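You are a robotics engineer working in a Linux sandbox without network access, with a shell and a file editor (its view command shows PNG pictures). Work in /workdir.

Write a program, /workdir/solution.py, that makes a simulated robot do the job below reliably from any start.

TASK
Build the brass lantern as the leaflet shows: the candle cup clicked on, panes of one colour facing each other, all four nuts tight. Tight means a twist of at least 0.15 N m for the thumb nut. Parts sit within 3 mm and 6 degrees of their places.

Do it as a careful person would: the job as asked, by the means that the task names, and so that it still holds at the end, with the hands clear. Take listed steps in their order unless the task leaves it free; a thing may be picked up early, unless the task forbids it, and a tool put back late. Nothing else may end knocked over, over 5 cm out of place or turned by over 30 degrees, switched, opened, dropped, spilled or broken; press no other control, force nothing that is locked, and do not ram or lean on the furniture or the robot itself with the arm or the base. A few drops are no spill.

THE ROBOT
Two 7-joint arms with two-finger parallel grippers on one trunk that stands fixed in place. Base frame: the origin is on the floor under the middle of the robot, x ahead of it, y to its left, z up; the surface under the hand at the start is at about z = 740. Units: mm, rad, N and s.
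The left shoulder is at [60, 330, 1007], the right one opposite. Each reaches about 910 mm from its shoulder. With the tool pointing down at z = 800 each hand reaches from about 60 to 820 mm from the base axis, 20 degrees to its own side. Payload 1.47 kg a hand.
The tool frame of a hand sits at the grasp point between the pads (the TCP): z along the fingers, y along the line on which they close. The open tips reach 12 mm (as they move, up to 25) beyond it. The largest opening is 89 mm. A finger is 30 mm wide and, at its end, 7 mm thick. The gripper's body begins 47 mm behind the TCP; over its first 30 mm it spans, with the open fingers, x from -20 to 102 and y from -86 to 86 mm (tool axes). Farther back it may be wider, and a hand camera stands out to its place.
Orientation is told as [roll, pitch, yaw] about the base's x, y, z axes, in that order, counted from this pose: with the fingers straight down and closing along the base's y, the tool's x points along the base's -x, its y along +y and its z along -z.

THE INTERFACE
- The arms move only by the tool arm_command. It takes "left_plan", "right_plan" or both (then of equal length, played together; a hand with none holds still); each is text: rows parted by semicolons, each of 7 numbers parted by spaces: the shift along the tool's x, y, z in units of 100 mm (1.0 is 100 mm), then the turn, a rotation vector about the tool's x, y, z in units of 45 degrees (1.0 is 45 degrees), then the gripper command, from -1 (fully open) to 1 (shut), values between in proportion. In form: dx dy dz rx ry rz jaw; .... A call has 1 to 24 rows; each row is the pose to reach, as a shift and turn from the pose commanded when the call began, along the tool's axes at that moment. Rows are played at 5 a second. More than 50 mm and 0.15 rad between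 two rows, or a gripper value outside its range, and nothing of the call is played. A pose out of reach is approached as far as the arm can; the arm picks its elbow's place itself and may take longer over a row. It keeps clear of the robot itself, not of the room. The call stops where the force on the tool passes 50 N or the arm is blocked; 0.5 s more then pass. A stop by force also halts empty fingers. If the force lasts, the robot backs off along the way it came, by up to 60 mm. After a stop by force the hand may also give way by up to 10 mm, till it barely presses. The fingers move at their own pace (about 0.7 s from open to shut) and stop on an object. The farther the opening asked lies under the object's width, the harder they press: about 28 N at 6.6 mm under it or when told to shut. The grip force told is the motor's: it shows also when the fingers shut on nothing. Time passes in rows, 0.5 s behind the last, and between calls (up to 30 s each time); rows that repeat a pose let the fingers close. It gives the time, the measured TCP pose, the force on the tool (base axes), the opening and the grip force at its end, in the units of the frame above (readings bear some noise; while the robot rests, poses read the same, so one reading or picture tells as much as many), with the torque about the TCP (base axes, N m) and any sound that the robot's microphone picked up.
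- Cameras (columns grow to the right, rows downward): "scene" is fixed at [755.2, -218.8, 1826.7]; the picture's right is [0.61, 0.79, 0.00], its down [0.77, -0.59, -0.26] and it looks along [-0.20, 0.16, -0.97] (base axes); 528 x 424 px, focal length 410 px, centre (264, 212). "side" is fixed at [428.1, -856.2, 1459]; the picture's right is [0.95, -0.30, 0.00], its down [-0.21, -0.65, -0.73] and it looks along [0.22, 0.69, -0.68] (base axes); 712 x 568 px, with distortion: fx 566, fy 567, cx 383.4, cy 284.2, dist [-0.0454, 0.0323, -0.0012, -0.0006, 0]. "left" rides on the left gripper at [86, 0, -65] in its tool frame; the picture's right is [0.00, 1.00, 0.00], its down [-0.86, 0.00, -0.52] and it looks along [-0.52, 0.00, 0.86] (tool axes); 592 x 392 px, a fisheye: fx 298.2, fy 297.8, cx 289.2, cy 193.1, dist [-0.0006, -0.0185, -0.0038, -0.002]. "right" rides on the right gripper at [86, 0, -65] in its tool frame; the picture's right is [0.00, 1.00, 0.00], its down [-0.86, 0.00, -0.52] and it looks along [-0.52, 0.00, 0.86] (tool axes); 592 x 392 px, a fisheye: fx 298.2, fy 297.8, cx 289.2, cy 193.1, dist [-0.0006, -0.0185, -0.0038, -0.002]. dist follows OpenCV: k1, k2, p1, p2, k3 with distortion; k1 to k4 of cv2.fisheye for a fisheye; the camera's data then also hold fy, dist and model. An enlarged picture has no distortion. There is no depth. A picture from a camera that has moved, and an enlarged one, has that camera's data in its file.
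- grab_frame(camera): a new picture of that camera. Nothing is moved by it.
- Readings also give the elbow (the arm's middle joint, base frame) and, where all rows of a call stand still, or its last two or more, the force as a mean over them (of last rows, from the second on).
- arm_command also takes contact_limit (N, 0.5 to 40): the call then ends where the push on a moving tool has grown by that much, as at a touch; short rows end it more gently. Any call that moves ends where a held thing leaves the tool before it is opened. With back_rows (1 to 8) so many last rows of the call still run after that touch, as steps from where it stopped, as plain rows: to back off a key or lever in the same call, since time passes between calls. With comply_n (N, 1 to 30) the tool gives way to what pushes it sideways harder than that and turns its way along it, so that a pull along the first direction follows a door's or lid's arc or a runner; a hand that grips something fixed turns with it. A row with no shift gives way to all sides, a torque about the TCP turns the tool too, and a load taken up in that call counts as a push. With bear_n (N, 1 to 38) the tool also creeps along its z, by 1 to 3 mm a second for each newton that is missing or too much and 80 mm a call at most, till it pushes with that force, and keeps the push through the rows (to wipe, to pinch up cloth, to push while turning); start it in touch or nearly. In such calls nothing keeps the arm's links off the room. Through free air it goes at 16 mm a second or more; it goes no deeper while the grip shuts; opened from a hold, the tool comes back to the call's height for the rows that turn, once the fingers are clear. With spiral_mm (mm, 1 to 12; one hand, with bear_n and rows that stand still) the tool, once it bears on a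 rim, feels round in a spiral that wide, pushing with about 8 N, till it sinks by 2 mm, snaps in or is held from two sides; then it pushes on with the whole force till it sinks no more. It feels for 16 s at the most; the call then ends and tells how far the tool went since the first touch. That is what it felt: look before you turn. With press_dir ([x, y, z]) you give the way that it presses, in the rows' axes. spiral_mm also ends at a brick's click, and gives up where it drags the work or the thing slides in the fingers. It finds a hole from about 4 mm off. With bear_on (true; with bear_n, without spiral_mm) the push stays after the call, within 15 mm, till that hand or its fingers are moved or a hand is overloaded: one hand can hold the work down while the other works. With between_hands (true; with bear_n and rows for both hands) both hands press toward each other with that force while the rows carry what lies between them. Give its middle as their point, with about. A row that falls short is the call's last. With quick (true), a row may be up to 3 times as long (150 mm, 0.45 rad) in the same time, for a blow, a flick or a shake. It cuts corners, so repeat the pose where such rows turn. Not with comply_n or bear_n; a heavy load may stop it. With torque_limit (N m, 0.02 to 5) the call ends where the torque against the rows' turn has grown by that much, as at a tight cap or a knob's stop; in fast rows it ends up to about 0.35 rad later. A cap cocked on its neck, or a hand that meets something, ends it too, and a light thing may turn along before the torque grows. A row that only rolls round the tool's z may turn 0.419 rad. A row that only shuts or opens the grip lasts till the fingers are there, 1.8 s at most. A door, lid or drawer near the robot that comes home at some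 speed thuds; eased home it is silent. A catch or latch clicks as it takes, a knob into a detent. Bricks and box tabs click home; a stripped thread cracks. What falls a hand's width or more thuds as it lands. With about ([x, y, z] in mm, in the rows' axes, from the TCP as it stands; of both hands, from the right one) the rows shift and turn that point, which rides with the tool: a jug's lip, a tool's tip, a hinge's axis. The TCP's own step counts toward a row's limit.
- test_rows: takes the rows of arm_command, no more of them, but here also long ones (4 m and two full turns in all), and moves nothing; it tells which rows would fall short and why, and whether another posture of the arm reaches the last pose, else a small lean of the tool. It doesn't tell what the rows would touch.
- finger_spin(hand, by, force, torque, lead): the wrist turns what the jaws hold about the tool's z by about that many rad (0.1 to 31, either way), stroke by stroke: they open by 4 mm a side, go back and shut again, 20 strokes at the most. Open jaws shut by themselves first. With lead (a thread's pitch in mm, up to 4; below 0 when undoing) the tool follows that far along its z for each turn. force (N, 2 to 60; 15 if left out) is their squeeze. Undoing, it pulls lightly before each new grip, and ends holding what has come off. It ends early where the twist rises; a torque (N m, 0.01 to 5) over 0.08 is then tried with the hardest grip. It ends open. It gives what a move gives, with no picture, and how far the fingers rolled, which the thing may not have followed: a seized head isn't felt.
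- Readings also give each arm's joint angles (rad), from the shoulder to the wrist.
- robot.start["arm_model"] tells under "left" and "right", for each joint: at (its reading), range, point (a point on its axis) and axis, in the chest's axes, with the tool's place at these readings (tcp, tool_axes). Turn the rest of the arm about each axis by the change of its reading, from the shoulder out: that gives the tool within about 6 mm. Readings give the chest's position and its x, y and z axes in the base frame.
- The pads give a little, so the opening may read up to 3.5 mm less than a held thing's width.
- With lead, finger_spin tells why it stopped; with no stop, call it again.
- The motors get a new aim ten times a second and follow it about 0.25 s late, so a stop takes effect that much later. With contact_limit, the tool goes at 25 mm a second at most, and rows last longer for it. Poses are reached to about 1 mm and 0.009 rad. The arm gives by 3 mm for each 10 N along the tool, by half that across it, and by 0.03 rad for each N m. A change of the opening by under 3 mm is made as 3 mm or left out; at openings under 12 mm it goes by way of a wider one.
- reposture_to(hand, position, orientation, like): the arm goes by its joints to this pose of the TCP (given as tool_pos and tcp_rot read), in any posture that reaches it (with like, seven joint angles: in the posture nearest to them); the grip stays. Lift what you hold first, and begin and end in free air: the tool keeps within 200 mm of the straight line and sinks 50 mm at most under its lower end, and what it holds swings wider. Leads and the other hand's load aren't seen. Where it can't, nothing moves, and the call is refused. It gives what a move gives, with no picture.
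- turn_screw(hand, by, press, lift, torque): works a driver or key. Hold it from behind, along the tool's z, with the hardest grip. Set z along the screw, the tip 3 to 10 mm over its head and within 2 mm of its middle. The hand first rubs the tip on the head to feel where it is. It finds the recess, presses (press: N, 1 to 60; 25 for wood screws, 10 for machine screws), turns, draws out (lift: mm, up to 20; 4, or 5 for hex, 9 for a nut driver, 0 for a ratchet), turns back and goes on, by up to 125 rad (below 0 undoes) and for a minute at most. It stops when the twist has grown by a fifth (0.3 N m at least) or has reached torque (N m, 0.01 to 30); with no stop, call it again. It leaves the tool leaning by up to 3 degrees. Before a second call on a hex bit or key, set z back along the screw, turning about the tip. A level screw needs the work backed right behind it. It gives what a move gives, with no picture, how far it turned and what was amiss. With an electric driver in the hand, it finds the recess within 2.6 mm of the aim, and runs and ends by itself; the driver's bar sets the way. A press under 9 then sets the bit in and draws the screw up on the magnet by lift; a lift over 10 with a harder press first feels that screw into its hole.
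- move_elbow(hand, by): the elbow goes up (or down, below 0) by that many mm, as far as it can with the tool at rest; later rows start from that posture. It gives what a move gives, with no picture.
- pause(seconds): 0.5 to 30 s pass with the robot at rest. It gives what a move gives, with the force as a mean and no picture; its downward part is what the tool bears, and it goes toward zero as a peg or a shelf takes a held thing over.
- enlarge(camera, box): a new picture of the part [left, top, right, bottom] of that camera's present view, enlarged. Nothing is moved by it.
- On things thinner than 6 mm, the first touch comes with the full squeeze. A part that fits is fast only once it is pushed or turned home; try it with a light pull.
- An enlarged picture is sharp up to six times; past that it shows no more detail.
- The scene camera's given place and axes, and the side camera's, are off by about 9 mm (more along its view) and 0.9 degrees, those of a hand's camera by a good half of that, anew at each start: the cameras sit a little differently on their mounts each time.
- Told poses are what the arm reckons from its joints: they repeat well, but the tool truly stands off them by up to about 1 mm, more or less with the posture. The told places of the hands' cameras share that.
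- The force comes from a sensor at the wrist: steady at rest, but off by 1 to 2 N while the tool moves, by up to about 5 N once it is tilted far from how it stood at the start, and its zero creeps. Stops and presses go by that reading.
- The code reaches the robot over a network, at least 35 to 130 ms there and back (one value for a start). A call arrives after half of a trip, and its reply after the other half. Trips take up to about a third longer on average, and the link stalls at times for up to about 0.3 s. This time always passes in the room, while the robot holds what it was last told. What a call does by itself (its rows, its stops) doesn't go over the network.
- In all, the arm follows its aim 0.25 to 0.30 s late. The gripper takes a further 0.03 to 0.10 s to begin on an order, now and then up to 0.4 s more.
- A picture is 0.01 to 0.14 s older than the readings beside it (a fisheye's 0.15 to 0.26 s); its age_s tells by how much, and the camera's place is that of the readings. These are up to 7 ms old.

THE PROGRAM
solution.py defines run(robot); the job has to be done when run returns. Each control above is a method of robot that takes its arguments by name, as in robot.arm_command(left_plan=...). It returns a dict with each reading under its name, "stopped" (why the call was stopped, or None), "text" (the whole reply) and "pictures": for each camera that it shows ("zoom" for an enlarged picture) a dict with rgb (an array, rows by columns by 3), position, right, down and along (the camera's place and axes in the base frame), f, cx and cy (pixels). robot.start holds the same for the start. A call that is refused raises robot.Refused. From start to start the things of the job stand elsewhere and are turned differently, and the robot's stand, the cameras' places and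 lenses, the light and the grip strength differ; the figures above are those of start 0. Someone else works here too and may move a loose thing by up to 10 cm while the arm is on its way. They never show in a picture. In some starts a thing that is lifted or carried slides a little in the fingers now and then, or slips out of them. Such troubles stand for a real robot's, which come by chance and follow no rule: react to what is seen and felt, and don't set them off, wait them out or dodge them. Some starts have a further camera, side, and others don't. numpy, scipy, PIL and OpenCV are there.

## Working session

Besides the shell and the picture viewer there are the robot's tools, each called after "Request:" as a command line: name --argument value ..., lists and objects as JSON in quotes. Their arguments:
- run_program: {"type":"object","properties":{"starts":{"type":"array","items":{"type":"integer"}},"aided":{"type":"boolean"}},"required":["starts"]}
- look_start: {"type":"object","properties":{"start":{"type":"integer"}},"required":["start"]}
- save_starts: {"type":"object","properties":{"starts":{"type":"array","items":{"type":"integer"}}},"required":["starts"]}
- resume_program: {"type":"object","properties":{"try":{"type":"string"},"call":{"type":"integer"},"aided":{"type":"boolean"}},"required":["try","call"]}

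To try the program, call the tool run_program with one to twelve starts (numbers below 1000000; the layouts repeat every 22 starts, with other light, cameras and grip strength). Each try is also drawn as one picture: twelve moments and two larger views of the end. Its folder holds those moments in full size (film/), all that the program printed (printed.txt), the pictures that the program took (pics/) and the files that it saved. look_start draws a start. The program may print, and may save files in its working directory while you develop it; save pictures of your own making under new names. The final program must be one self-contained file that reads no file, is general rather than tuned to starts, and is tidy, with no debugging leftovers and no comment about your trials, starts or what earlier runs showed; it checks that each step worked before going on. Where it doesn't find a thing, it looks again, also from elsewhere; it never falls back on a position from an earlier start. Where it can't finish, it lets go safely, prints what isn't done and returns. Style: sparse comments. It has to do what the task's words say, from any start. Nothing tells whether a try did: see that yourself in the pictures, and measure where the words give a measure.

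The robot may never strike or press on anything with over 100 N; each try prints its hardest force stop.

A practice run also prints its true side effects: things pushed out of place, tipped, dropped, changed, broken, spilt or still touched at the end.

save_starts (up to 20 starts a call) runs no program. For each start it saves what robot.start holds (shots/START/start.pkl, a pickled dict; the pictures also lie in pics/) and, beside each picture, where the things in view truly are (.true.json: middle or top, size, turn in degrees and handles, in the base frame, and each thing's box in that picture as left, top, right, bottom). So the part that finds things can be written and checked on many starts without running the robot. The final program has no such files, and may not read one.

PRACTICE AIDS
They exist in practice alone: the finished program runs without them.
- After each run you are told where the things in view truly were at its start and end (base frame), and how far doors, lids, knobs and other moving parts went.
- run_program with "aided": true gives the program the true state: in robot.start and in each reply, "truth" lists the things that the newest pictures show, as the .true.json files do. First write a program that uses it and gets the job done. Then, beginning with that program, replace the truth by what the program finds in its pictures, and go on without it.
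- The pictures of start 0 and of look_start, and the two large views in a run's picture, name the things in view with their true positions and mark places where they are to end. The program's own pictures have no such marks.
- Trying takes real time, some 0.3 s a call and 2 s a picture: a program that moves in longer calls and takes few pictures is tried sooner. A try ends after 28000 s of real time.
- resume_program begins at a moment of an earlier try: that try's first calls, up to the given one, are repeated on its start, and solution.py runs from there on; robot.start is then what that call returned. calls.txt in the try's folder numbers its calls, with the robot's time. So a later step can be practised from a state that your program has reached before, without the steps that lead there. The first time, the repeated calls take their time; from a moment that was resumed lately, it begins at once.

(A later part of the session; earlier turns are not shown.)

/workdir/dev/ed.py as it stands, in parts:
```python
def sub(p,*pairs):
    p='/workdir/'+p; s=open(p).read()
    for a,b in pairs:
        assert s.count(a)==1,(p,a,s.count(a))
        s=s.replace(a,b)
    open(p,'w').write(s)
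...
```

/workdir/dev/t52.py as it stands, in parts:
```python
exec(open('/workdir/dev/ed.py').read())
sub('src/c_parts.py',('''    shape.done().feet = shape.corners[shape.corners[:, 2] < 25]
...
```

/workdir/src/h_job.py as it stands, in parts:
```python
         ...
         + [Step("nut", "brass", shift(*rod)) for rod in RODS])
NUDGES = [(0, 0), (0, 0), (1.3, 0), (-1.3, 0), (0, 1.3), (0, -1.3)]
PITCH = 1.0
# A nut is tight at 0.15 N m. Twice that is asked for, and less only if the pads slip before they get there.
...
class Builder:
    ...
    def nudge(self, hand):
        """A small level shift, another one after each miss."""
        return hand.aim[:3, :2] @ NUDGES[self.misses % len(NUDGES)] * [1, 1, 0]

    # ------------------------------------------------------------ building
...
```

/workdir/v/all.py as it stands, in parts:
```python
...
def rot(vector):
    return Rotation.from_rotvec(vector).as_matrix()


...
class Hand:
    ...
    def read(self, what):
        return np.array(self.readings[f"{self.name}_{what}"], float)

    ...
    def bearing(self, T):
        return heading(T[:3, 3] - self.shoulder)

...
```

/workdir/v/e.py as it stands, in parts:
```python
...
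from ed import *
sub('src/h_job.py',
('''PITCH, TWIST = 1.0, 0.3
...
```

```bash
cd /workdir; python3 - <<'E'
exec(open('dev/ed.py').read())
sub('src/h_job.py',('''NUDGES = [(0, 0), (0, 0), (1.3, 0), (-1.3, 0), (0, 1.3), (0, -1.3)]
''','''# Outward from the shoulder and across that; the arm creeps outward as it sinks and presses.
NUDGES = [(-0.4, 0), (-1.4, 0), (0.8, 0), (-0.4, 1.3), (-0.4, -1.3), (-2.2, 0)]
'''),('''        return hand.aim[:3, :2] @ NUDGES[self.misses % len(NUDGES)] * [1, 1, 0]
''','''        return rot(Z * hand.bearing(hand.aim))[:, :2] @ NUDGES[self.misses % len(NUDGES)]
'''))
E
awk '/#35[0-9] /{p=1} p{print} /#38[0-9] /{exit}' runs/031_start128/log.txt | grep -v "^    P [^n]\|=== saved\|  take" | sed 's/ q\[[^]]*\]//; s/ e\[.*//' | cut -c1-200; ls runs/031_start128/d36*
```

```text
  #350 694s/773 r arm_c n12  -> [567.0, -8.7, 980.4] F[0.6, 0.5, -2.4] T[-0.07, 0.1, -0.01] op23.6/27.6 
  #352 697s/778 l arm_c n13  -> [455.0, 272.8, 1038.4] F[-1.4, 1.0, -0.6] T[-0.17, -0.19, 0.01] op18.6/0.1 
  load score [0.77, 0.77] step [0.33, -0.16, 0.3] [-0.05, 0.08, -0.34] doubt [0.13, 0.07, 0.1] [0.07, 0.12, 0.05]
  lantern [565.9, -7.0, 740.9] R[0.2, -0.0, 20.3] score 0.55 step [0.5, 1.0, 0.8] [0.16, -0.03, -0.0] 
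  #354 698s/781 r arm_c n2  -> [565.9, -7.6, 974.7] F[0.4, 0.3, -2.0] T[-0.05, 0.07, 0.0] op23.6/27.5 
  #355 700s/783 r arm_c n6 {'contact_limit': 12} -> [566.5, -8.1, 953.0] F[0.5, 0.4, -2.2] T[-0.06, 0.07, -0.01] op23.6/27.3 
  feel -> -0.2180730086090431 2.1s
  #356 702s/785 r arm_c n4 {'contact_limit': 5} -> [566.9, -8.1, 949.3] F[0.6, 0.6, -1.5] T[-0.08, 0.06, -0.01] op23.6/28.3 ['stopped in row 4']
  feel -> 5.081926991390336 2.3s
  lower -> None 4.4s
  #357 703s/787 r arm_c n1  -> [565.8, -8.1, 949.3] F[0.5, 0.7, 0.5] T[-0.1, 0.08, -0.01] op40.3/0.0 
  #358 705s/788 r arm_c n4  -> [565.6, -7.8, 987.3] F[0.4, 0.5, 0.6] T[-0.08, 0.06, -0.01] op40.3/0.1 
  lantern [565.7, -8.1, 739.9] R[-0.2, 0.1, 20.4] score 0.57 step [-0.3, -0.3, -1.0] [-0.19, 0.11, 0.09] 
  confirm roof [0.65] best 0.65 [0.0, -0.5, -0.4] R[-0.1, -0.2, -0.1] n [335] 
STEP 15 fit_next ()
  plan left nut [560.1, -341.2, 767.4] None 0.6s
  plan right nut [560.1, -341.2, 767.4] ('cost 0.01', '[0.0, 0.0, 34.0] R[180.0, 0.0, 0.0]', 41, 'pick', [224.72, 0.64, 0.03, 0.0], [0.0, 0.0, -1.0], 'place', [45.43, 1.26, -0.01, 0.0], [-0.0, 0.0, -1
  #360 711s/793 r arm_c n19  -> [560.6, -342.0, 838.5] F[0.4, 0.7, 0.5] T[-0.1, 0.06, 0.0] op40.3/0.1 
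  sight nut [559.7, -340.8, 749.9] R[0.1, -0.3, 0.0] scores [0.45, 0.28, 0.45, 0.28] 
  #362 712s/796 r arm_c n2  -> [560.2, -340.8, 823.6] F[0.3, 0.3, 0.8] T[-0.05, 0.05, -0.01] op40.3/0.0 
  #363 715s/798 r arm_c n8 {'contact_limit': 4} -> [560.1, -340.5, 783.5] F[0.7, 0.6, 0.6] T[-0.09, 0.11, -0.01] op40.3/0.1 
  feel -> -0.3641986624996001 1.7s
  #364 716s/798 r arm_c n1  -> [560.1, -340.6, 783.6] F[0.7, 0.7, 0.7] T[-0.1, 0.11, -0.01] op0.0/21.3 
  #365 717s/799 r arm_c n1  -> [560.1, -340.6, 783.6] F[0.6, 0.7, 0.6] T[-0.1, 0.1, -0.01] op40.7/0.0 
  #366 719s/800 r arm_c n3  -> [559.1, -340.8, 838.4] F[0.4, 0.9, 0.4] T[-0.13, 0.06, -0.01] op40.7/0.0 
  !! close_in the fingers missed the nut
  !! take the fingers missed the nut
MISHAP 366 try 1 the fingers missed the nut
  #367 722s/801 r arm_c n13  -> [555.5, -360.7, 882.3] F[0.1, 0.6, 0.3] T[-0.09, 0.04, -0.01] op88.9/0.0 
  #368 725s/803 r arm_c n12  -> [552.4, -377.1, 910.4] F[0.6, 0.6, 0.2] T[-0.08, 0.09, -0.02] op88.9/0.0 
  #370 730s/807 r arm_c n19  -> [567.1, -346.4, 914.2] F[0.5, 0.6, 0.3] T[-0.07, 0.09, -0.05] op88.9/0.1 
  #372 734s/812 r arm_c n20  -> [567.3, -335.6, 914.2] F[0.4, 0.8, 0.7] T[-0.14, 0.09, -0.03] op88.9/0.1 
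  #374 739s/815 r arm_c n19  -> [553.8, -304.1, 910.1] F[0.4, 0.9, 0.6] T[-0.15, 0.06, -0.01] op88.9/0.0 
  #376 754s/836 r arm_c n19  -> [599.7, -313.2, 911.5] F[0.2, 0.9, 0.1] T[-0.13, 0.04, -0.01] op88.9/0.1 
  #377 758s/838 r arm_c n19  -> [639.6, -320.7, 913.1] F[0.4, 0.7, 0.3] T[-0.09, 0.07, -0.03] op88.9/0.1 
  #379 763s/842 r arm_c n21  -> [623.6, -299.8, 914.2] F[0.4, 0.6, 0.7] T[-0.09, 0.12, -0.04] op88.9/0.1 
  #381 768s/846 r arm_c n21  -> [637.3, -275.5, 912.9] F[0.4, 0.5, 0.7] T[-0.1, 0.08, 0.0] op88.9/0.0 
runs/031_start128/d361_nut.jpg
```

```bash
cd /workdir; ls; wc -l src/*.py; cat dev/build.sh; diff -r src src_v031
```

```text
__pycache__
dev
pics
runs
shots
solution.py
src
src_v020
src_v022
src_v023
src_v026
src_v027
src_v028
src_v029
src_v031
start0
v
    83 src/a_base.py
    82 src/b_shape.py
   140 src/c_parts.py
   216 src/d_fit.py
   247 src/e_hand.py
   350 src/f_find.py
   247 src/g_plan.py
   985 src/h_job.py
  2350 total
#!/bin/bash
cd /workdir; if [ -n "$1" ]; then cat src/*.py dev/dbg.py dev/trace.py dev/$1.py > solution.py; else cat src/*.py > solution.py; fi; python3 -m py_compile solution.py && wc -l solution.py
diff -r src/g_plan.py src_v031/g_plan.py
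74,81d73
< def forearm_room(hand, pose, parts):
<     """Roughly the gap between the forearm and the parts, less a margin because the arm picks its elbow's place itself."""
<     wrist, out, forearm = hand.limb(pose)
<     points = wrist + np.array(list(product(range(0, 241, 40), (-40, 0, 40)))) @ (-forearm, np.cross(out, pose[:3, 2]))
<     near = [part for part in parts if norm(points - part.middle, axis=1).min() < part.shape.radius + 115]
<     return min([cdist(points, apply(part.pose, part.shape.hull)).min() for part in near] + [115]) - 80
< 
< 
138,141d129
<     @lru_cache(maxsize=None)
<     def arm_room_to_pick(i):
<         return 35 if held else forearm_room(hand, picks[i], others)
< 
148,151c136
<         arm, shape = arm_room_to_pick(i), gripper_shape(released(widths[i], openings[i]))
<         if arm > -2 * tries:
<             arm, checks = min(arm, forearm_room(hand, targets[k] @ poses[i], others)), checks + 0.2
<         room = room_to_pick(i) if arm > -2 * tries else 0
---
>         room, shape = room_to_pick(i), gripper_shape(released(widths[i], openings[i]))
157d141
<             cost += (35 - arm) / 50
191,192c175
<             if (np.isfinite(hand.strain(first)) and forearm_room(hand, first, others) > 0
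<                     and clearance(fingers, shift(z=2.5) @ first, parts) > 2.5):
---
>             if np.isfinite(hand.strain(first)) and clearance(fingers, shift(z=2.5) @ first, parts) > 2.5:
diff -r src/h_job.py src_v031/h_job.py
17,18c17
< # Outward from the shoulder and across that; the arm creeps outward as it sinks and presses.
< NUDGES = [(-0.4, 0), (-1.4, 0), (0.8, 0), (-0.4, 1.3), (-0.4, -1.3), (-2.2, 0)]
---
> NUDGES = [(0, 0), (0, 0), (1.3, 0), (-1.3, 0), (0, 1.3), (0, -1.3)]
84c83
<         return min(gap, forearm_room(hand, T, others) + 10, *(clearance(gripper_shape(opening), T, others) for opening in openings))
---
>         return min(gap, *(clearance(gripper_shape(opening), T, others) for opening in openings))
660c659
<         return rot(Z * hand.bearing(hand.aim))[:, :2] @ NUDGES[self.misses % len(NUDGES)]
---
>         return hand.aim[:3, :2] @ NUDGES[self.misses % len(NUDGES)] * [1, 1, 0]
```

```bash
cd /workdir; cat src/a_base.py src/b_shape.py src/c_parts.py
```

```text
"""Builds the brass lantern: cup, candle, posts, pierced panels, panes, roof, thumb nuts."""
from collections import namedtuple
from contextlib import suppress
from copy import copy
from functools import lru_cache
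from itertools import islice, product, takewhile

import cv2
import numpy as np
from numpy.linalg import inv, norm
from scipy.ndimage import gaussian_filter, map_coordinates, maximum_filter1d
from scipy.optimize import least_squares
from scipy.spatial import ConvexHull, cKDTree
from scipy.spatial.distance import cdist
from scipy.spatial.transform import Rotation

TABLE = 740.0
BOARD = 749.0
X, Y, Z = np.eye(3)
DEG = np.pi / 180
RANDOM = np.random.default_rng(0)


# ---------------------------------------------------------------- geometry

def rot(vector):
    return Rotation.from_rotvec(vector).as_matrix()


def rotvec(R):
    return Rotation.from_matrix(R[:3, :3]).as_rotvec()


def frame(p=(0, 0, 0), R=np.eye(3)):
    T = np.eye(4)
    T[:3, :3], T[:3, 3] = R, p
    return T


def rigid(T):
    u, _, vt = np.linalg.svd(T[:3, :3])
    return frame(T[:3, 3], u @ vt)


def shift(x=0.0, y=0.0, z=0.0):
    return frame((x, y, z))


def turn(axis, angle):
    return frame(R=rot(axis * angle))


def apply(T, points):
    return np.asarray(points, float) @ T[:3, :3].T + T[:3, 3]


def unit(v):
    return v / (norm(v, axis=-1, keepdims=True) + 1e-12)


def dot(a, b):
    return (a * b).sum(-1)


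def wrap(angle, period=2 * np.pi):
    return (angle + period / 2) % period - period / 2


def heading(v):
    return np.arctan2(v[1], v[0])


def upright(T, height=0.0):
    """The pose without its tilt, taken out about the point at that height."""
    return frame(apply(T, height * Z) - height * Z) @ turn(Z, heading(T[:3, 0]))


def between(a, b):
    """The shortest rotation vector that takes direction a to direction b."""
    axis = np.cross(a, b)
    return unit(axis) * np.arctan2(norm(axis), a @ b)


# ---------------------------------------------------------------- shapes

class Shape:
    """Convex solids for hiding and clearance, and points on edges for fitting to pictures."""

    def __init__(self, spacing=1.5):
        self.spacing = spacing
        self.solids, self.rows = [], []

    def line(self, a, b, left, right=None, smooth=False):
        a, b = np.asarray(a, float), np.asarray(b, float)
        count = int(norm(b - a) / self.spacing + 0.8)
        for t in (np.arange(count) + 0.5) / count:
            self.rows.append([*(a + (b - a) * t), *unit(b - a), *left, *(left if right is None else right), smooth])

    def loop(self, points, normal):
        for a, b in zip(points, np.roll(points, -1, 0)):
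            self.line(a, b, normal)

    def stack(self, levels, edges=True):
        """A solid through a pile of polygons, each counter-clockwise seen from the next."""
        levels = np.asarray(levels, float)
        axis = unit(np.cross(levels[0, 1] - levels[0, 0], levels[0, 2] - levels[0, 1]))
        along = np.roll(levels, -1, 1) - levels
        faces = unit(np.cross(along[:-1], levels[1:] - levels[:-1]))
        count = levels.shape[1]
        for low, high, sides in zip(levels, levels[1:], faces):
            if (high[0] - low[0]) @ axis > 0.01:
                step = max(1, count // 16)
                normals = np.vstack([sides[::step], -axis, axis])
                corners = np.vstack([low[::step], high[::step]])
                self.solids.append((normals, (np.vstack([low, high]) @ normals.T).max(0), corners))
        if edges:
            caps = np.concatenate([np.tile(-axis, (1, count, 1)), faces, np.tile(axis, (1, count, 1))])
            for i, level in enumerate(levels):
                for j in range(count):
                    under, over = caps[i, j], caps[i + 1, j]
                    self.line(level[j], level[j] + along[i, j], under, over, under @ over > 0.9)
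                    if i < len(faces):
                        beside = faces[i, j - 1]
                        self.line(level[j], levels[i + 1, j], beside, over, beside @ over > 0.8)
        return self

    def lathe(self, profile, sides=32, at=(0, 0), edges=True):
        return self.stack([polygon(r, z, sides, at) for r, z in profile], edges)

    def box(self, low, high, edges=False):
        (a, b, c), (d, e, f) = np.minimum(low, high), np.maximum(low, high)
        return self.stack([[(a, b, z), (d, b, z), (d, e, z), (a, e, z)] for z in (c, f)], edges)

    def done(self):
        rows = np.array(self.rows, float).reshape(-1, 13)
        self.points, self.tangents, self.left, self.right = (rows[:, i:i + 3] for i in (0, 3, 6, 9))
        self.smooth = rows[:, 12] > 0
        self.feet = self.corners = np.vstack([solid[2] for solid in self.solids])
        halves = np.vstack([(c + np.roll(c, k, 0)) / 2 for _, _, c in self.solids for k in (1, len(c) // 2)])
        self.hull = np.vstack([self.corners, halves, self.points[::4]])
        self.middle = (self.corners.min(0) + self.corners.max(0)) / 2
        self.radius = norm(self.corners - self.middle, axis=1).max()
        return self

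    def hides(self, eye, points):
        hidden = np.zeros(len(points), bool)
        for normals, offsets, _ in self.solids:
            gap = offsets - 0.15 - normals @ eye
            rate = (points - eye) @ normals.T
            with np.errstate(divide="ignore", invalid="ignore"):
                t = gap / rate
            enter = np.where(rate < 0, t, 0).max(1)
            hidden |= np.maximum(enter, 0) < np.minimum(np.where(rate > 0, t, 1).min(1), 1)
        return hidden

    def distance(self, points):
        return np.min([(points @ normals.T - offsets).max(1) for normals, offsets, _ in self.solids], 0)


def polygon(r, z, sides=32, at=(0, 0)):
    angles = (np.arange(sides) + 0.5) * 2 * np.pi / sides
    r = r / np.cos(np.pi / sides) if sides == 4 else r
    return np.c_[at[0] + r * np.cos(angles), at[1] + r * np.sin(angles), np.full(sides, z)]


RODS = np.array([(50, 50), (50, -50), (-50, 50), (-50, -50)], float)
RING, PEGS = (-85, 72), list(product((5, 75), (67, 133)))
HOLDERS = [(x, y) for x in (-99, -33, 33, 99) for y in (-60, 60)]
FLOOR_Z, POST_TOP_Z, ROOF_TOP_Z, ROD_TOP_Z = 24.0, 134.0, 137.0, 152.0


def foot_shape():
    shape = Shape(2).lathe([(69.9, 3.2), (69.9, 9.2)], 4).lathe([(68.1, 12.1), (63, FLOOR_Z)], 4)
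    shape.box((-60, -60, 0), (60, 60, 12))
    for at in RODS:
        shape.lathe([(3, FLOOR_Z), (3, 131.8)], 4, at).lathe([(3, 131.8), (3, 150.4), (2, ROD_TOP_Z)], 16, at)
    return shape.lathe([(4, FLOOR_Z), (4, 31.8), (2.8, 33)], 16).done()


def cup_shape():
    shape = Shape().lathe([(19, 0), (19, 10)]).lathe([(13.5, 10), (13.5, 27)])
    shape.loop(polygon(11.9, 27), Z)
    return shape.done()


def post_shape():
    shape = Shape().lathe([(9, 0), (9, 110)], 4, edges=False)
    for quarter in range(4):
        R = rot(Z * quarter * np.pi / 2)
        shape.line(R @ [9, 9, 0], R @ [9, 9, 110], R @ X, R @ Y)
        for side in (1, -1):
            shape.line(R @ [9, 2 * side, 5], R @ [9, 2 * side, 105], R @ X)
        for z, out in ((0, -Z), (110, Z)):
            shape.line(R @ [5.5, -3.75, z], R @ [5.5, 3.75, z], out)
            shape.line(R @ [4.45, -4.45, z], R @ [4.45, 4.45, z], out)
            for side in (1, -1):
                mouth = R @ [9, 3.75 * side, z]
                shape.line(mouth, R @ [9, 9 * side, z], R @ X, out)
                shape.line(mouth, R @ [9, 2 * side, z] - 5 * out, R @ X)
                shape.line(mouth, R @ [5.5, 3.75 * side, z], out)
    return shape.done()


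def sheet_shape(height, pierced):
    outline = [(-42.5, 0), (42.5, 0), (44, 5), (44, height - 5),
               (42.5, height), (-42.5, height), (-44, height - 5), (-44, 5)]
    shape = Shape(2).stack([[(x, y, z) for x, z in outline] for y in (1.5, -1.5)])
    for x in np.arange(-28, 29, 14) if pierced else ():
        for y in (1.5, -1.5):
            shape.loop(np.array([(x - 4.5, y, 18), (x, y, 8), (x + 4.5, y, 18), (x, y, 28)]), unit(y * Y))
    return shape.done()


def roof_shape():
    shape = Shape(2).lathe([(64, 0), (64, 3)], 4)
    for at in RODS:
        shape.loop(polygon(4, 3, 16, at), Z)
    shape.lathe([(34, 3), (33.5, 20), (30, 30), (23, 38), (11, 45)], 16, edges=False)
    return shape.lathe([(12, 45), (12, 67.3), (6, 72), (0.5, 74)]).done()


def nut_shape():
    shape = Shape().lathe([(7.4, 0), (7.4, 12)]).lathe([(12.4, 12), (12.4, 24)]).lathe([(11, 24), (1, 33)])
    shape.loop(polygon(3.8, 0, 16), -Z)
    shape.done()
    shape.feet = shape.corners[shape.corners[:, 2] < 25]
    return shape


def board_shape():
    shape = Shape(3).box((-125, -160, 0), (125, 160, 9), edges=True).lathe([(14.5, 9), (14.5, 22)], 16, RING)
    shape.loop(polygon(11, 22, 16, RING), Z)
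    for at in PEGS:
        shape.lathe([(3, 9), (3, 45)], 4, at, edges=False)
    return shape.done()


def rack_shape():
    shape = Shape(4).box((-125, -125, 0), (125, 125, 9), edges=True)
    for x, y in HOLDERS:
        shape.box((x - 6, y - 49, 9), (x + 6, y + 49, 23), edges=True)
    return shape.done()


SHAPES = {
    "foot": foot_shape(), "cup": cup_shape(), "post": post_shape(), "roof": roof_shape(),
    "candle": Shape().lathe([(8.5, 0), (10.5, 2), (10.5, 58), (8.5, 60)]).done(),
    "panel": sheet_shape(36, True), "pane": sheet_shape(72, False),
    "nut": nut_shape(), "board": board_shape(), "rack": rack_shape(),
    "wick": Shape(0.3).lathe([(0.8, 60.5), (0.8, 66)], 8).done(),
    "thread": Shape(0.5).lathe([(3, ROOF_TOP_Z), (3, 150.4), (2, ROD_TOP_Z)], 16).done(),
}


def merged(items):
    """One shape out of several (shape, pose) pairs."""
    whole = Shape()
    whole.rows = np.vstack([np.c_[apply(T, s.points), np.hstack([v @ T[:3, :3].T for v in (s.tangents, s.left, s.right)]),
                                  s.smooth] for s, T in items])
    for shape, T in items:
        for normals, offsets, corners in shape.solids:
            turned = normals @ T[:3, :3].T
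            whole.solids.append((turned, offsets + turned @ T[:3, 3], apply(T, corners)))
    return whole.done()


def tip_depth(opening):
    """How far the fingertips reach beyond the TCP."""
    return np.sqrt(55 ** 2 - (opening / 2 - 9) ** 2) - 29.9


@lru_cache(maxsize=None)
def gripper_shape(opening):
    shape, tip, y = Shape(), tip_depth(opening), opening / 2
    for side in (1, -1):
        shape.box((-15, side * y, tip - 38), (15, side * (y + 7), tip))
        shape.box((-9, side * y, tip - 38), (9, side * (y + 13), tip - 9))
        link = [(y + 1, tip - 37), (y + 16, tip - 38), (51 + 0.8 * y, tip - 60 - 0.4 * y),
                (51 + 0.8 * y, tip - 74 - 0.3 * y), (45, -92), (min(y + 1, 22), -47)]
        shape.stack([[(x, side * v, z) for v, z in link[::-side]] for x in (-16, 16)], edges=False)
    shape.stack([[(-x, -51, z), (x, -51, z), (x, 51, z), (-x, 51, z)] for x, z in ((38, -155), (24, -47))], edges=False)
    shape.lathe([(95, -300), (95, -215), (48, -190), (48, -155)], 8, edges=False)
    for half, outline in ((15, [(72, -78), (97, -64), (108, -88), (88, -102)]),
                          (6, [(32, -114), (78, -86), (84, -96), (32, -128)])):
        shape.stack([[(x, v, z) for x, z in outline] for v in (-half, half)], edges=False)
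    return shape.box((-56, -16, -160), (-25, 16, -82)).done()


@lru_cache(maxsize=None)
def finger_shape(opening):
    """What of the gripper can hide things from its own camera."""
    shape = Shape()
    shape.solids = gripper_shape(opening).solids[:7]
    return shape.done()


def finger_outline():
    """The edges of the wide open fingers that their camera sees against the room."""
    shape, y = Shape(0.7).box((-1, -1, -1), (1, 1, 1)), 44.42
    for side in (1, -1):
        for line in (((15, y + 6.9, 2), (15, y + 6.9, 8)), ((15, y + 2, 9.7), (15, y + 5.5, 9.7)),
                     ((-10, y, 10.5), (10, y, 10.5)), ((-15.1, y, -20), (-15.1, y, 7))):
            shape.line(*np.array(line) * [1, side, 1], X)
    shape.done().radius = 50
    return shape
```

```bash
cd /workdir; cat src/d_fit.py src/e_hand.py
```

```text
# ---------------------------------------------------------------- pictures

LENS_TILT = 31.2 * DEG
LENS = frame((86, 0, -65), np.array([[0, 1, 0], [-np.cos(LENS_TILT), 0, -np.sin(LENS_TILT)],
                                     [-np.sin(LENS_TILT), 0, np.cos(LENS_TILT)]]).T)


def told_pose(picture):
    return rigid(frame(picture["position"], np.array([picture["right"], picture["down"], picture["along"]]).T))


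class View:
    """A hand camera's picture; lens is the camera's told pose on the tool, mount its true one relative to that."""

    def __init__(self, picture, lens, mount, opening=89.0, table=None):
        self.rgb = np.ascontiguousarray(picture["rgb"])
        self.focal = np.array([picture["f"], picture.get("fy", picture["f"])])
        self.centre = np.array([picture["cx"], picture["cy"]]) - 0.5
        self.dist = picture["dist"] if picture.get("model") == "fisheye" else None
        self.told = told_pose(picture)
        self.tool, self.pose = self.told @ inv(lens), self.told @ mount
        self.table, self.fingers = table, [(finger_shape(round(opening)), self.tool)]
        self.maps = {}

    @property
    def eye(self):
        return self.pose[:3, 3]

    def bend(self, angle):
        return 1 + angle ** 2 * np.polyval(self.dist[::-1], angle ** 2)

    def project(self, points):
        v = (points - self.eye) @ self.pose[:3, :3]
        if self.dist is None:
            return v[..., :2] / np.maximum(v[..., 2:], 1e-3) * self.focal + self.centre
        r = np.hypot(v[..., :1], v[..., 1:2]) + 1e-9
        angle = np.minimum(np.arctan2(r, v[..., 2:]), 1.4)
        return v[..., :2] / r * angle * self.bend(angle) * self.focal + self.centre

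    def rays(self, pixels):
        """Directions in the camera's axes."""
        x = (pixels - self.centre) / self.focal
        if self.dist is None:
            return unit(np.c_[x, np.ones(len(x))])
        angle = r = norm(x, axis=1, keepdims=True)
        for _ in range(10):
            angle = r / self.bend(angle)
        return np.c_[unit(x) * np.sin(angle), np.cos(angle)]

    def inside(self, pixels, margin=3):
        within = ((pixels > margin) & (pixels < np.array(self.rgb.shape[1::-1]) - 1 - margin)).all(-1)
        return within if self.dist is None else within & (norm(pixels - self.centre, axis=-1) < 0.97 * self.focal[0])

    def silhouette(self, shape, pose):
        mask = np.zeros(self.rgb.shape[:2], np.uint8)
        for _, _, corners in shape.solids:
            cv2.fillConvexPoly(mask, cv2.convexHull(self.project(apply(pose, corners)).round().astype(np.int32)), 1)
        return cv2.dilate(mask, np.ones((5, 5), np.uint8)) > 0

    def image(self, level):
        if level not in self.maps:
            self.maps[level] = (cv2.pyrDown(self.image(level - 1)) if level
                                else cv2.GaussianBlur(self.rgb.astype(np.float32), (0, 0), 0.7))
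        return self.maps[level]

    def grain(self, level):
        """Edge direction per pixel, as a doubled angle whose length saturates with contrast."""
        if ("grain", level) not in self.maps:
            gx, gy = (cv2.Sobel(self.image(level), cv2.CV_32F, *d, scale=1 / 8) for d in ((1, 0), (0, 1)))
            xx, xy, yy = (gx * gx).sum(2), (gx * gy).sum(2), (gy * gy).sum(2)
            field = np.dstack([xx - yy, 2 * xy]) / (xx + yy + 60)[..., None]
            self.maps["grain", level] = cv2.GaussianBlur(field, (0, 0), 0.6)
        return self.maps["grain", level]

    def ignoring(self, shape, pose):
        """A copy of the view in which the shape's edges count for nothing."""
        view, pixels = copy(self), Edges(self, shape, pose, most=5000).pixels
        view.maps = {("grain", level): self.grain(level).copy() for level in range(5)}
        for level, pixel in product(range(5), pixels):
            cv2.circle(view.maps["grain", level], (pixel / 2 ** level).round().astype(int), 1 + (level == 0), 0, -1)
        return view


def lookup(image, pixels):
    flat = pixels.astype(np.float32).reshape(len(pixels), -1, 2)
    values = cv2.remap(image, flat, None, cv2.INTER_LINEAR, borderMode=cv2.BORDER_REPLICATE)
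    return values.reshape(pixels.shape[:-1] + image.shape[2:])


class Edges:
    """The edge points of a shape that a view shows, and how they move when the shape does."""

    def __init__(self, view, shape, pose, others=(), most=400):
        self.view = view
        eye = apply(inv(pose), view.eye)
        sight = eye - shape.points
        left, right = (sight * shape.left).sum(1) > 0, (sight * shape.right).sum(1) > 0
        index = np.flatnonzero(np.where(shape.smooth, left ^ right, left | right))
        points = apply(pose, shape.points[index])
        pixels = view.project(points)
        step = view.project(points + 0.1 * shape.tangents[index] @ pose[:3, :3].T) - pixels
        keep = np.flatnonzero(view.inside(pixels))
        length = np.cumsum(norm(step[keep], axis=1))
        if len(keep):
            stride = max(length[-1] / most, np.percentile(np.diff(length, prepend=0), 80))
            keep = keep[np.diff(length // stride, prepend=-1) > 0]
        keep = keep[~shape.hides(eye, shape.points[index[keep]])]
        self.whole = len(keep)
        ray = apply(pose, shape.middle) - view.eye
        for other, where in [*view.fingers, *others]:
            offset = apply(where, other.middle) - view.eye
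            if len(keep) and norm(np.cross(offset, unit(ray))) < other.radius + shape.radius:
                back = inv(where)
                keep = keep[~other.hides(apply(back, view.eye), apply(back, points[keep]))]
        self.index, self.points, self.pixels = index[keep], points[keep], pixels[keep]
        self.along = unit(step[keep])
        self.across = self.along[:, ::-1] * [1, -1]
        self.rate = np.stack([view.project(self.points + 0.1 * a) - self.pixels for a in (X, Y, Z)], 2) / 0.1
        self.scale = np.median(norm(self.rate, axis=(1, 2))) / 2 ** 0.5 if len(keep) else 1.0

    def motion(self, pivot):
        """Pixel shift per step along, and per turn about, the axes of the pivot frame."""
        swing = np.cross((self.points - pivot[:3, 3])[:, None], self.rate)
        return np.concatenate([self.rate @ pivot[:3, :3], swing @ pivot[:3, :3]], 2)

    def level(self, blur):
        return int(np.clip(np.round(np.log2(blur * self.scale)), 0, 4))

    def agreement(self, blur, pixels=None):
        level = self.level(blur)
        field = lookup(self.view.grain(level), (self.pixels[None] if pixels is None else pixels) / 2 ** level)
        nx, ny = self.across.T
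        return field[..., 0] * (nx * nx - ny * ny) + field[..., 1] * (2 * nx * ny)

    def offsets(self, reach):
        """Signed pixel distances to the likeliest edge across each point, and a trust in each."""
        level = self.level(reach / 4)
        size = 2 ** level
        reach = max(reach * self.scale / size, 1.5)
        steps = np.arange(-np.ceil(reach) - 2, np.ceil(reach) + 2.1, 0.5)
        grid = (self.pixels[:, None, None] / size + steps[:, None, None] * self.across[:, None, None]
                + np.array([-1.5, 0, 1.5])[:, None] * self.along[:, None, None])
        profile = lookup(self.view.image(level), grid).mean(2)
        slope = norm(profile[:, 2:] - profile[:, :-2], axis=2)
        before, middle, after = slope[:, :-2], slope[:, 1:-1], slope[:, 2:]
        steps = steps[2:-2]
        trust = middle ** 2 / (middle ** 2 + 36) * ((middle >= before) & (middle > after))
        merit = trust * middle ** 0.25 * np.exp(-(steps / reach) ** 2)
        best = np.arange(len(merit)), merit.argmax(1)
        fine = 0.25 * (after[best] - before[best]) / np.maximum(2 * middle[best] - before[best] - after[best], 1e-6)
        return (steps[best[1]] + np.clip(fine, -0.5, 0.5)) * size, trust[best]


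class Fit:
    """Fits a shape's pose to views. spread: the prior's deviations along and about the pivot's axes."""

    def __init__(self, shape, pose, views, others, spread, pivot=None):
        self.shape, self.views, self.others = shape, views, others
        self.spread = np.array(spread, float) * [1, 1, 1, DEG, DEG, DEG]
        self.pivot = frame(apply(pose, shape.middle)) if pivot is None else pivot
        self.first, self.step = pose, np.zeros(6)
        self.score = 0.0

    @property
    def pose(self):
        return self.pivot @ frame(self.step[:3], rot(self.step[3:])) @ inv(self.pivot) @ self.first

    def edges(self, most):
        found = [Edges(view, self.shape, self.pose, self.others, most) for view in self.views]
        pivot = self.pivot @ shift(*self.step[:3])
        return [(e, e.motion(pivot)) for e in found if len(e.index) > 5]

    def search(self, blur, count=1200):
        """Random search over the prior's range, narrowing round the best few."""
        edges = self.edges(160)
        if not edges:
            return self
        width = np.minimum(2.5 * self.spread, 1e3)
        fine = np.minimum(self.spread, blur * np.r_[1, 1, 1, [1.5 / self.shape.radius] * 3])
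        tries = RANDOM.uniform(-1, 1, (count, 6)) * width - self.step
        tries[0] = 0
        for blur, width in ((blur, fine), (blur / 2, fine / 2), (blur / 3, fine / 4), (blur / 4, fine)):
            score = sum(e.agreement(blur, e.pixels + (m @ tries.T).transpose(2, 0, 1)).sum(1) for e, m in edges)
            score /= sum(len(e.index) for e, _ in edges)
            score -= 0.003 * (((self.step + tries) / (self.spread + 1e-9)) ** 2).sum(1)
            best = tries[np.argsort(-score)[:12]]
            tries = np.vstack([best, np.repeat(best, 24, 0) + RANDOM.normal(size=(288, 6)) * width])
        self.step, self.score = self.step + best[0], score.max()
        return self

    def refine(self, reaches=(1.5, 1.0, 0.6, 0.4)):
        for reach in reaches:
            rows, misses, trusts = [], [], []
            for e, motion in self.edges(500):
                offset, trust = e.offsets(reach)
                noise = 0.4 + 0.25 * reach * e.scale
                rows.append((e.across[:, :, None] * motion).sum(1) * self.spread / noise)
                misses.append(offset / noise)
                trusts.append(trust)
            if not rows:
                self.score = 0.0
                return self
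            rows, misses, trusts = np.vstack(rows), np.concatenate(misses), np.concatenate(trusts)
            now, change = self.step / (self.spread + 1e-12), np.zeros(6)
            for _ in range(6):
                weight = 0.25 * trusts / (1 + (misses - rows @ change) ** 2 / 2) ** 2
                normal = rows.T @ (rows * weight[:, None]) + np.eye(6)
                change = np.linalg.solve(normal, rows.T @ (weight * misses) - now)
            self.step = self.step + change * self.spread
            self.doubt = np.sqrt(np.diag(inv(normal))) * self.spread
        edges = [e for e, _ in self.edges(500)]
        enough = max(sum(len(e.index) for e in edges), 0.4 * sum(e.whole for e in edges), 30)
        self.score = sum(e.agreement(0.3).sum() for e in edges) / enough
        return self


# ---------------------------------------------------------------- hands

DOWN = np.diag([1.0, -1.0, -1.0])
WIDEST = 88.9
SHORT = "it fell short"


def tool_pose(p, swing, lean=(0, 0, 0)):
    """Fingers down and the camera towards the heading swing, then leant by a level rotation vector."""
    return frame(p, rot(lean) @ rot(Z * swing) @ DOWN)


def swing_and_lean(T, near):
    lean = between(-Z, T[:3, 2])
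    return near + wrap(heading(rot(-lean) @ T[:3, 0]) - near), lean


class Mishap(Exception):
    """Something that a new look and another try may put right; part is a thing whose place is in doubt."""

    def __init__(self, text, part=None):
        super().__init__(text)
        self.part = part


class NoWay(Mishap):
    """No grasp takes the part from where it is to where it is wanted."""


class Hand:
    def __init__(self, robot, name, readings):
        self.robot, self.name, self.readings = robot, name, readings
        self.side = 1 if name == "left" else -1
        self.shoulder = np.array(readings["chest position"]) + robot.start["arm_model"][name]["point"][0]
        self.camera = robot.start["pictures"][name]
        self.lenses = [inv(self.pose) @ told_pose(self.camera)]
        self.mount, self.table = np.eye(4), None
        self.width, self.load, self.grasp, self.tare = WIDEST, None, None, 0.0
        self.aim, self.drift, self.role = self.pose, 1.0, "working"

    def call(self, control, **arguments):
        try:
            reply = getattr(self.robot, control)(**arguments)
        except self.robot.Refused as refusal:
            raise Mishap(f"a call was refused: {refusal}") from refusal
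        self.readings.update(reply)
        return reply

    def read(self, what):
        return np.array(self.readings[f"{self.name}_{what}"], float)

    @property
    def pose(self):
        R = Rotation.from_euler("xyz", self.read("tcp_rot")).as_matrix() @ np.diag([-1.0, 1, -1])
        return frame(self.read("tool_pos"), R)

    @property
    def opening(self):
        return float(self.read("opening"))

    @property
    def lens(self):
        return rigid(np.mean(self.lenses, 0))

    @property
    def in_hand(self):
        return inv(self.grasp.pose)

    def wound(self, outward):
        """Whether a joint is on its way to its stop, or would be if the arm reached outward."""
        base, lean, upper, _, forearm, bend, _ = self.read("joint angles")
        return max(abs(base) - 0.4, abs(upper) - 0.4, abs(forearm)) > 1.8 or bend < -0.3 or (
            outward and lean < 0 and abs(upper) > 0.45)

    def bearing(self, T):
        return heading(T[:3, 3] - self.shoulder)

    def limb(self, T):
        """With the elbow up: the wrist's place, the way from there to the tool's axis, and the forearm's direction."""
        z = T[..., :3, 2]
        forearm = flange = T[..., :3, 3] - 247 * z - self.shoulder
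        for _ in range(3):
            out = unit(forearm - dot(forearm, z)[..., None] * z)
            wrist = flange - 76 * out
            reach, way = norm(wrist, axis=-1, keepdims=True), unit(wrist)
            drop = np.arccos(np.minimum((351 ** 2 + reach ** 2 - 298 ** 2) / (702 * reach), 1)) + 12.75 * DEG
            forearm = np.cos(drop) * way - np.sin(drop) * unit(Z - way * way[..., 2:])
        return self.shoulder + wrist, out, forearm

    def posture(self, T):
        """The reach to spare in mm, the wrist's bend and roll, and the forearm's twist."""
        z, (wrist, out, forearm) = T[..., :3, 2], self.limb(T)
        roll = np.arctan2(dot(out, T[..., :3, 1]), dot(out, T[..., :3, 0]))
        bend = dot(forearm, z)
        twist = dot(unit(z - bend[..., None] * forearm), unit(forearm * forearm[..., 2:] - Z))
        return 649 - norm(wrist - self.shoulder, axis=-1), np.arccos(np.clip(bend, -1, 1)), roll, np.arccos(np.clip(twist, -1, 1))

    def strain(self, T):
        """How awkward a pose is; infinite if the arm can't take it."""
        spare, bend, roll, twist = self.posture(T)
        lean = np.arccos(np.clip(-T[..., 2, 2], -1, 1))
        cost = (lean ** 2 + 0.3 * (np.maximum(40 - spare, 0) / 30) ** 2 + 2 * np.maximum(0.45 - bend, 0)
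                + 0.02 * roll ** 2 + 0.3 * np.maximum(abs(roll) - 2, 0) + 0.5 * np.maximum(twist - 1.1, 0))
        possible = (spare > 5) & (abs(roll) < 2.55) & (abs(bend - 1.2) < 1) & (twist < 1.6) & (lean < 1.4)
        return np.where(possible, cost, np.inf)

    def within_reach(self, T):
        for _ in range(40):
            if self.posture(T)[0] > 8:
                break
            T = frame(5 * unit((self.shoulder - T[:3, 3]) * [1, 1, 0])) @ T
        return T

    def path(self, goals, stride, sweep, start=None):
        """Poses through the goals; the wrist never rolls across its end stop."""
        last = self.aim if start is None else start
        _, _, _, _, forearm, _, wrist = self.read("joint angles")
        roll = self.posture(last)[2] if start is not None or abs(forearm) > 1.2 else self.side * wrist
        swing, lean = swing_and_lean(last, self.bearing(last) + roll)
        poses = []
        for goal in goals:
            to_swing, to_lean = swing_and_lean(goal, self.bearing(goal) + self.posture(goal)[2])
            way = goal[:3, 3] - last[:3, 3]
            count = int(1.25 * max(norm(way) / stride, (abs(to_swing - swing) + norm(to_lean - lean)) / sweep)) + 1
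            for t in np.arange(1, count + 1) / count:
                t -= 0.25 * np.sin(2 * np.pi * t) / (2 * np.pi)
                poses.append(tool_pose(last[:3, 3] + way * t, swing + (to_swing - swing) * t, lean + (to_lean - lean) * t))
            last, swing, lean = goal, to_swing, to_lean
        return poses

    def rows(self, poses):
        steps = [inv(self.aim) @ T for T in poses]
        jaw = np.clip(1 - 2 * self.width / WIDEST, -1, 1)
        text = ";".join(" ".join(f"{v:.5f}" for v in (*s[:3, 3] / 100, *rotvec(s) / (np.pi / 4), jaw)) for s in steps)
        return {self.name + "_plan": text}

    def play(self, poses, **options):
        stopped = self.call("arm_command", **self.rows(poses), **options)["stopped"]
        miss = inv(poses[-1]) @ self.pose
        if not stopped and norm(miss[:3, 3]) + 100 * norm(rotvec(miss)) > 8 + norm(self.read("force")):
            stopped = SHORT
        self.aim, self.drift = (self.pose, 1.0) if stopped else (poses[-1], self.drift)
        return stopped

    def settle(self):
        """Rows count from the commanded pose, which is never told; at rest in free air the measured one shows it."""
        miss = inv(self.aim) @ self.pose
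        self.aim = self.aim @ frame(self.drift * miss[:3, 3], rot(self.drift * rotvec(miss)))
        self.drift = max(self.drift / (1 + self.drift), 0.25)

    def move(self, *goals, stride=45, sweep=0.14, still=1, **options):
        """Goes through the goals; tells why it was stopped, if it was."""
        poses = self.path(goals, stride, sweep)
        poses += poses[-1:] * still
        for part in np.array_split(np.array(poses), -(-len(poses) // 24)):
            stopped = self.play(part, **options)
            if stopped:
                return stopped
        if still:
            self.settle()
        return None

    def grip(self, width):
        self.width = width
        self.play([self.aim])
        return self.opening

    def act(self, control, **arguments):
        """A control that moves this hand by itself."""
        reply = self.call(control, hand=self.name, **arguments)
        self.aim, self.drift = self.pose, 1.0
        return reply

    def unwind(self):
        """Takes up the plainest posture, high over the hand's own side of the table."""
        for bearing in (0.25, 0.6):
            position = self.shoulder + rot(Z * self.side * bearing) @ (560, 0, 45)
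            with suppress(Mishap):
                return self.act("reposture_to", position=position.tolist(), like=[-bearing, 0.3, 0, 2.2, 0, 1.4, 0],
                                orientation=[0, 0, wrap(self.side * bearing + np.pi)])["stopped"]
        return None

    def outlook(self, T):
        """The view from a tool pose, for its geometry only."""
        right, down, along, position = (T @ LENS)[:3].T
        return View(dict(self.camera, position=position, right=right, down=down, along=along), LENS, self.mount)

    def picture(self, points=None, margin=8):
        """The camera's whole view, or an enlarged one of the given points."""
        if points is None:
            picture = self.call("grab_frame", camera=self.name)["pictures"][self.name]
        else:
            pixels = self.outlook(self.pose).project(np.asarray(points))
            size = np.array(self.camera["rgb"].shape[1::-1])
            low, high = np.clip(pixels.min(0) - margin, 0, size - 60), np.clip(pixels.max(0) + margin, 60, size)
            grow = np.maximum(60 - (high - low), 0) / 2
            box = [int(v) for v in (*np.maximum(low - grow, 0), *np.minimum(high + grow, size))]
            picture = self.call("enlarge", camera=self.name, box=box)["pictures"]["zoom"]
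        self.lenses.append(inv(self.pose) @ told_pose(picture))
        return View(picture, self.lens, self.mount, self.opening, self.table)


def calibrate(views, lens):
    """The camera's mount, from the open fingers' outline and from features that the views have in common."""
    mean = copy(views[0])
    mean.rgb = np.mean([view.rgb for view in views], 0).astype(np.uint8)
    mean.pose, mean.fingers, mean.maps = lens, [], {}
    fingers = Fit(finger_outline(), np.eye(4), [mean], [], (6, 5, 7, 0.6, 0.6, 0.6), frame()).search(5, 4000).search(2).refine()
    seen, told = (inv(lens) @ fingers.pose)[:3, 3], inv(lens)[:3, 3]

    sift = cv2.SIFT_create(contrastThreshold=0.02, enable_precise_upscale=True)
    features, pairs = [], []
    for view in views:
        keys, looks = sift.detectAndCompute(cv2.cvtColor(view.rgb, cv2.COLOR_RGB2GRAY), None)
        features.append((np.array([key.pt for key in keys]), looks))
    for i, (pixels, looks) in enumerate(features):
        for j, (pixels2, looks2) in enumerate(features[:i]):
            matches = [(a.queryIdx, a.trainIdx) for a, b in cv2.BFMatcher().knnMatch(looks, looks2, k=2)
                       if a.distance < 0.8 * b.distance]
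            a, b = np.array(matches, int).reshape(-1, 2).T
            moved = norm(pixels[a] - pixels2[b], axis=1) > 4
            pairs.append((i, j, views[i].rays(pixels[a[moved]]), views[j].rays(pixels2[b[moved]])))

    def misses(x):
        poses = [view.told @ frame(x[:3] + d[:3], rot(x[3:6] + d[3:])) for view, d in zip(views, x[6:].reshape(-1, 6))]
        out = []
        for i, j, a, b in pairs:
            a, b, base = a @ poses[i][:3, :3].T, b @ poses[j][:3, :3].T, poses[j][:3, 3] - poses[i][:3, 3]
            one, two = np.cross(base, a), np.cross(base, b)
            out.append(300 * (one * b).sum(1) / np.sqrt((one ** 2 + two ** 2).sum(1)))
        return np.concatenate(out)

    def cost(x, noise):
        miss = misses(x) / noise
        held = (x[:3] + rot(x[3:6]) @ seen - told) / 0.2 * (fingers.score > 0.6)
        return np.r_[np.sign(miss) * np.sqrt(np.log1p(miss ** 2)), x / prior, held]

    prior = np.r_[5, 5, 5, 0.01, 0.01, 0.01, np.tile([0.5, 0.5, 0.5, 0.001, 0.001, 0.001], len(views))]
    x = np.zeros(len(prior))
    for noise in (5, 1.5, 0.6):
        x = least_squares(cost, x, x_scale=prior, args=(noise,), max_nfev=15).x
    mount = frame(x[:3], rot(x[3:6]))
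    mean.pose = lens @ mount
    fingers = Fit(finger_outline(), np.eye(4), [mean], [], (1, 1, 1, 0.05, 0.05, 0.05), frame()).search(1).refine()
    return inv(lens) @ inv(fingers.pose) @ lens @ mount if fingers.score > 0.6 else mount
```

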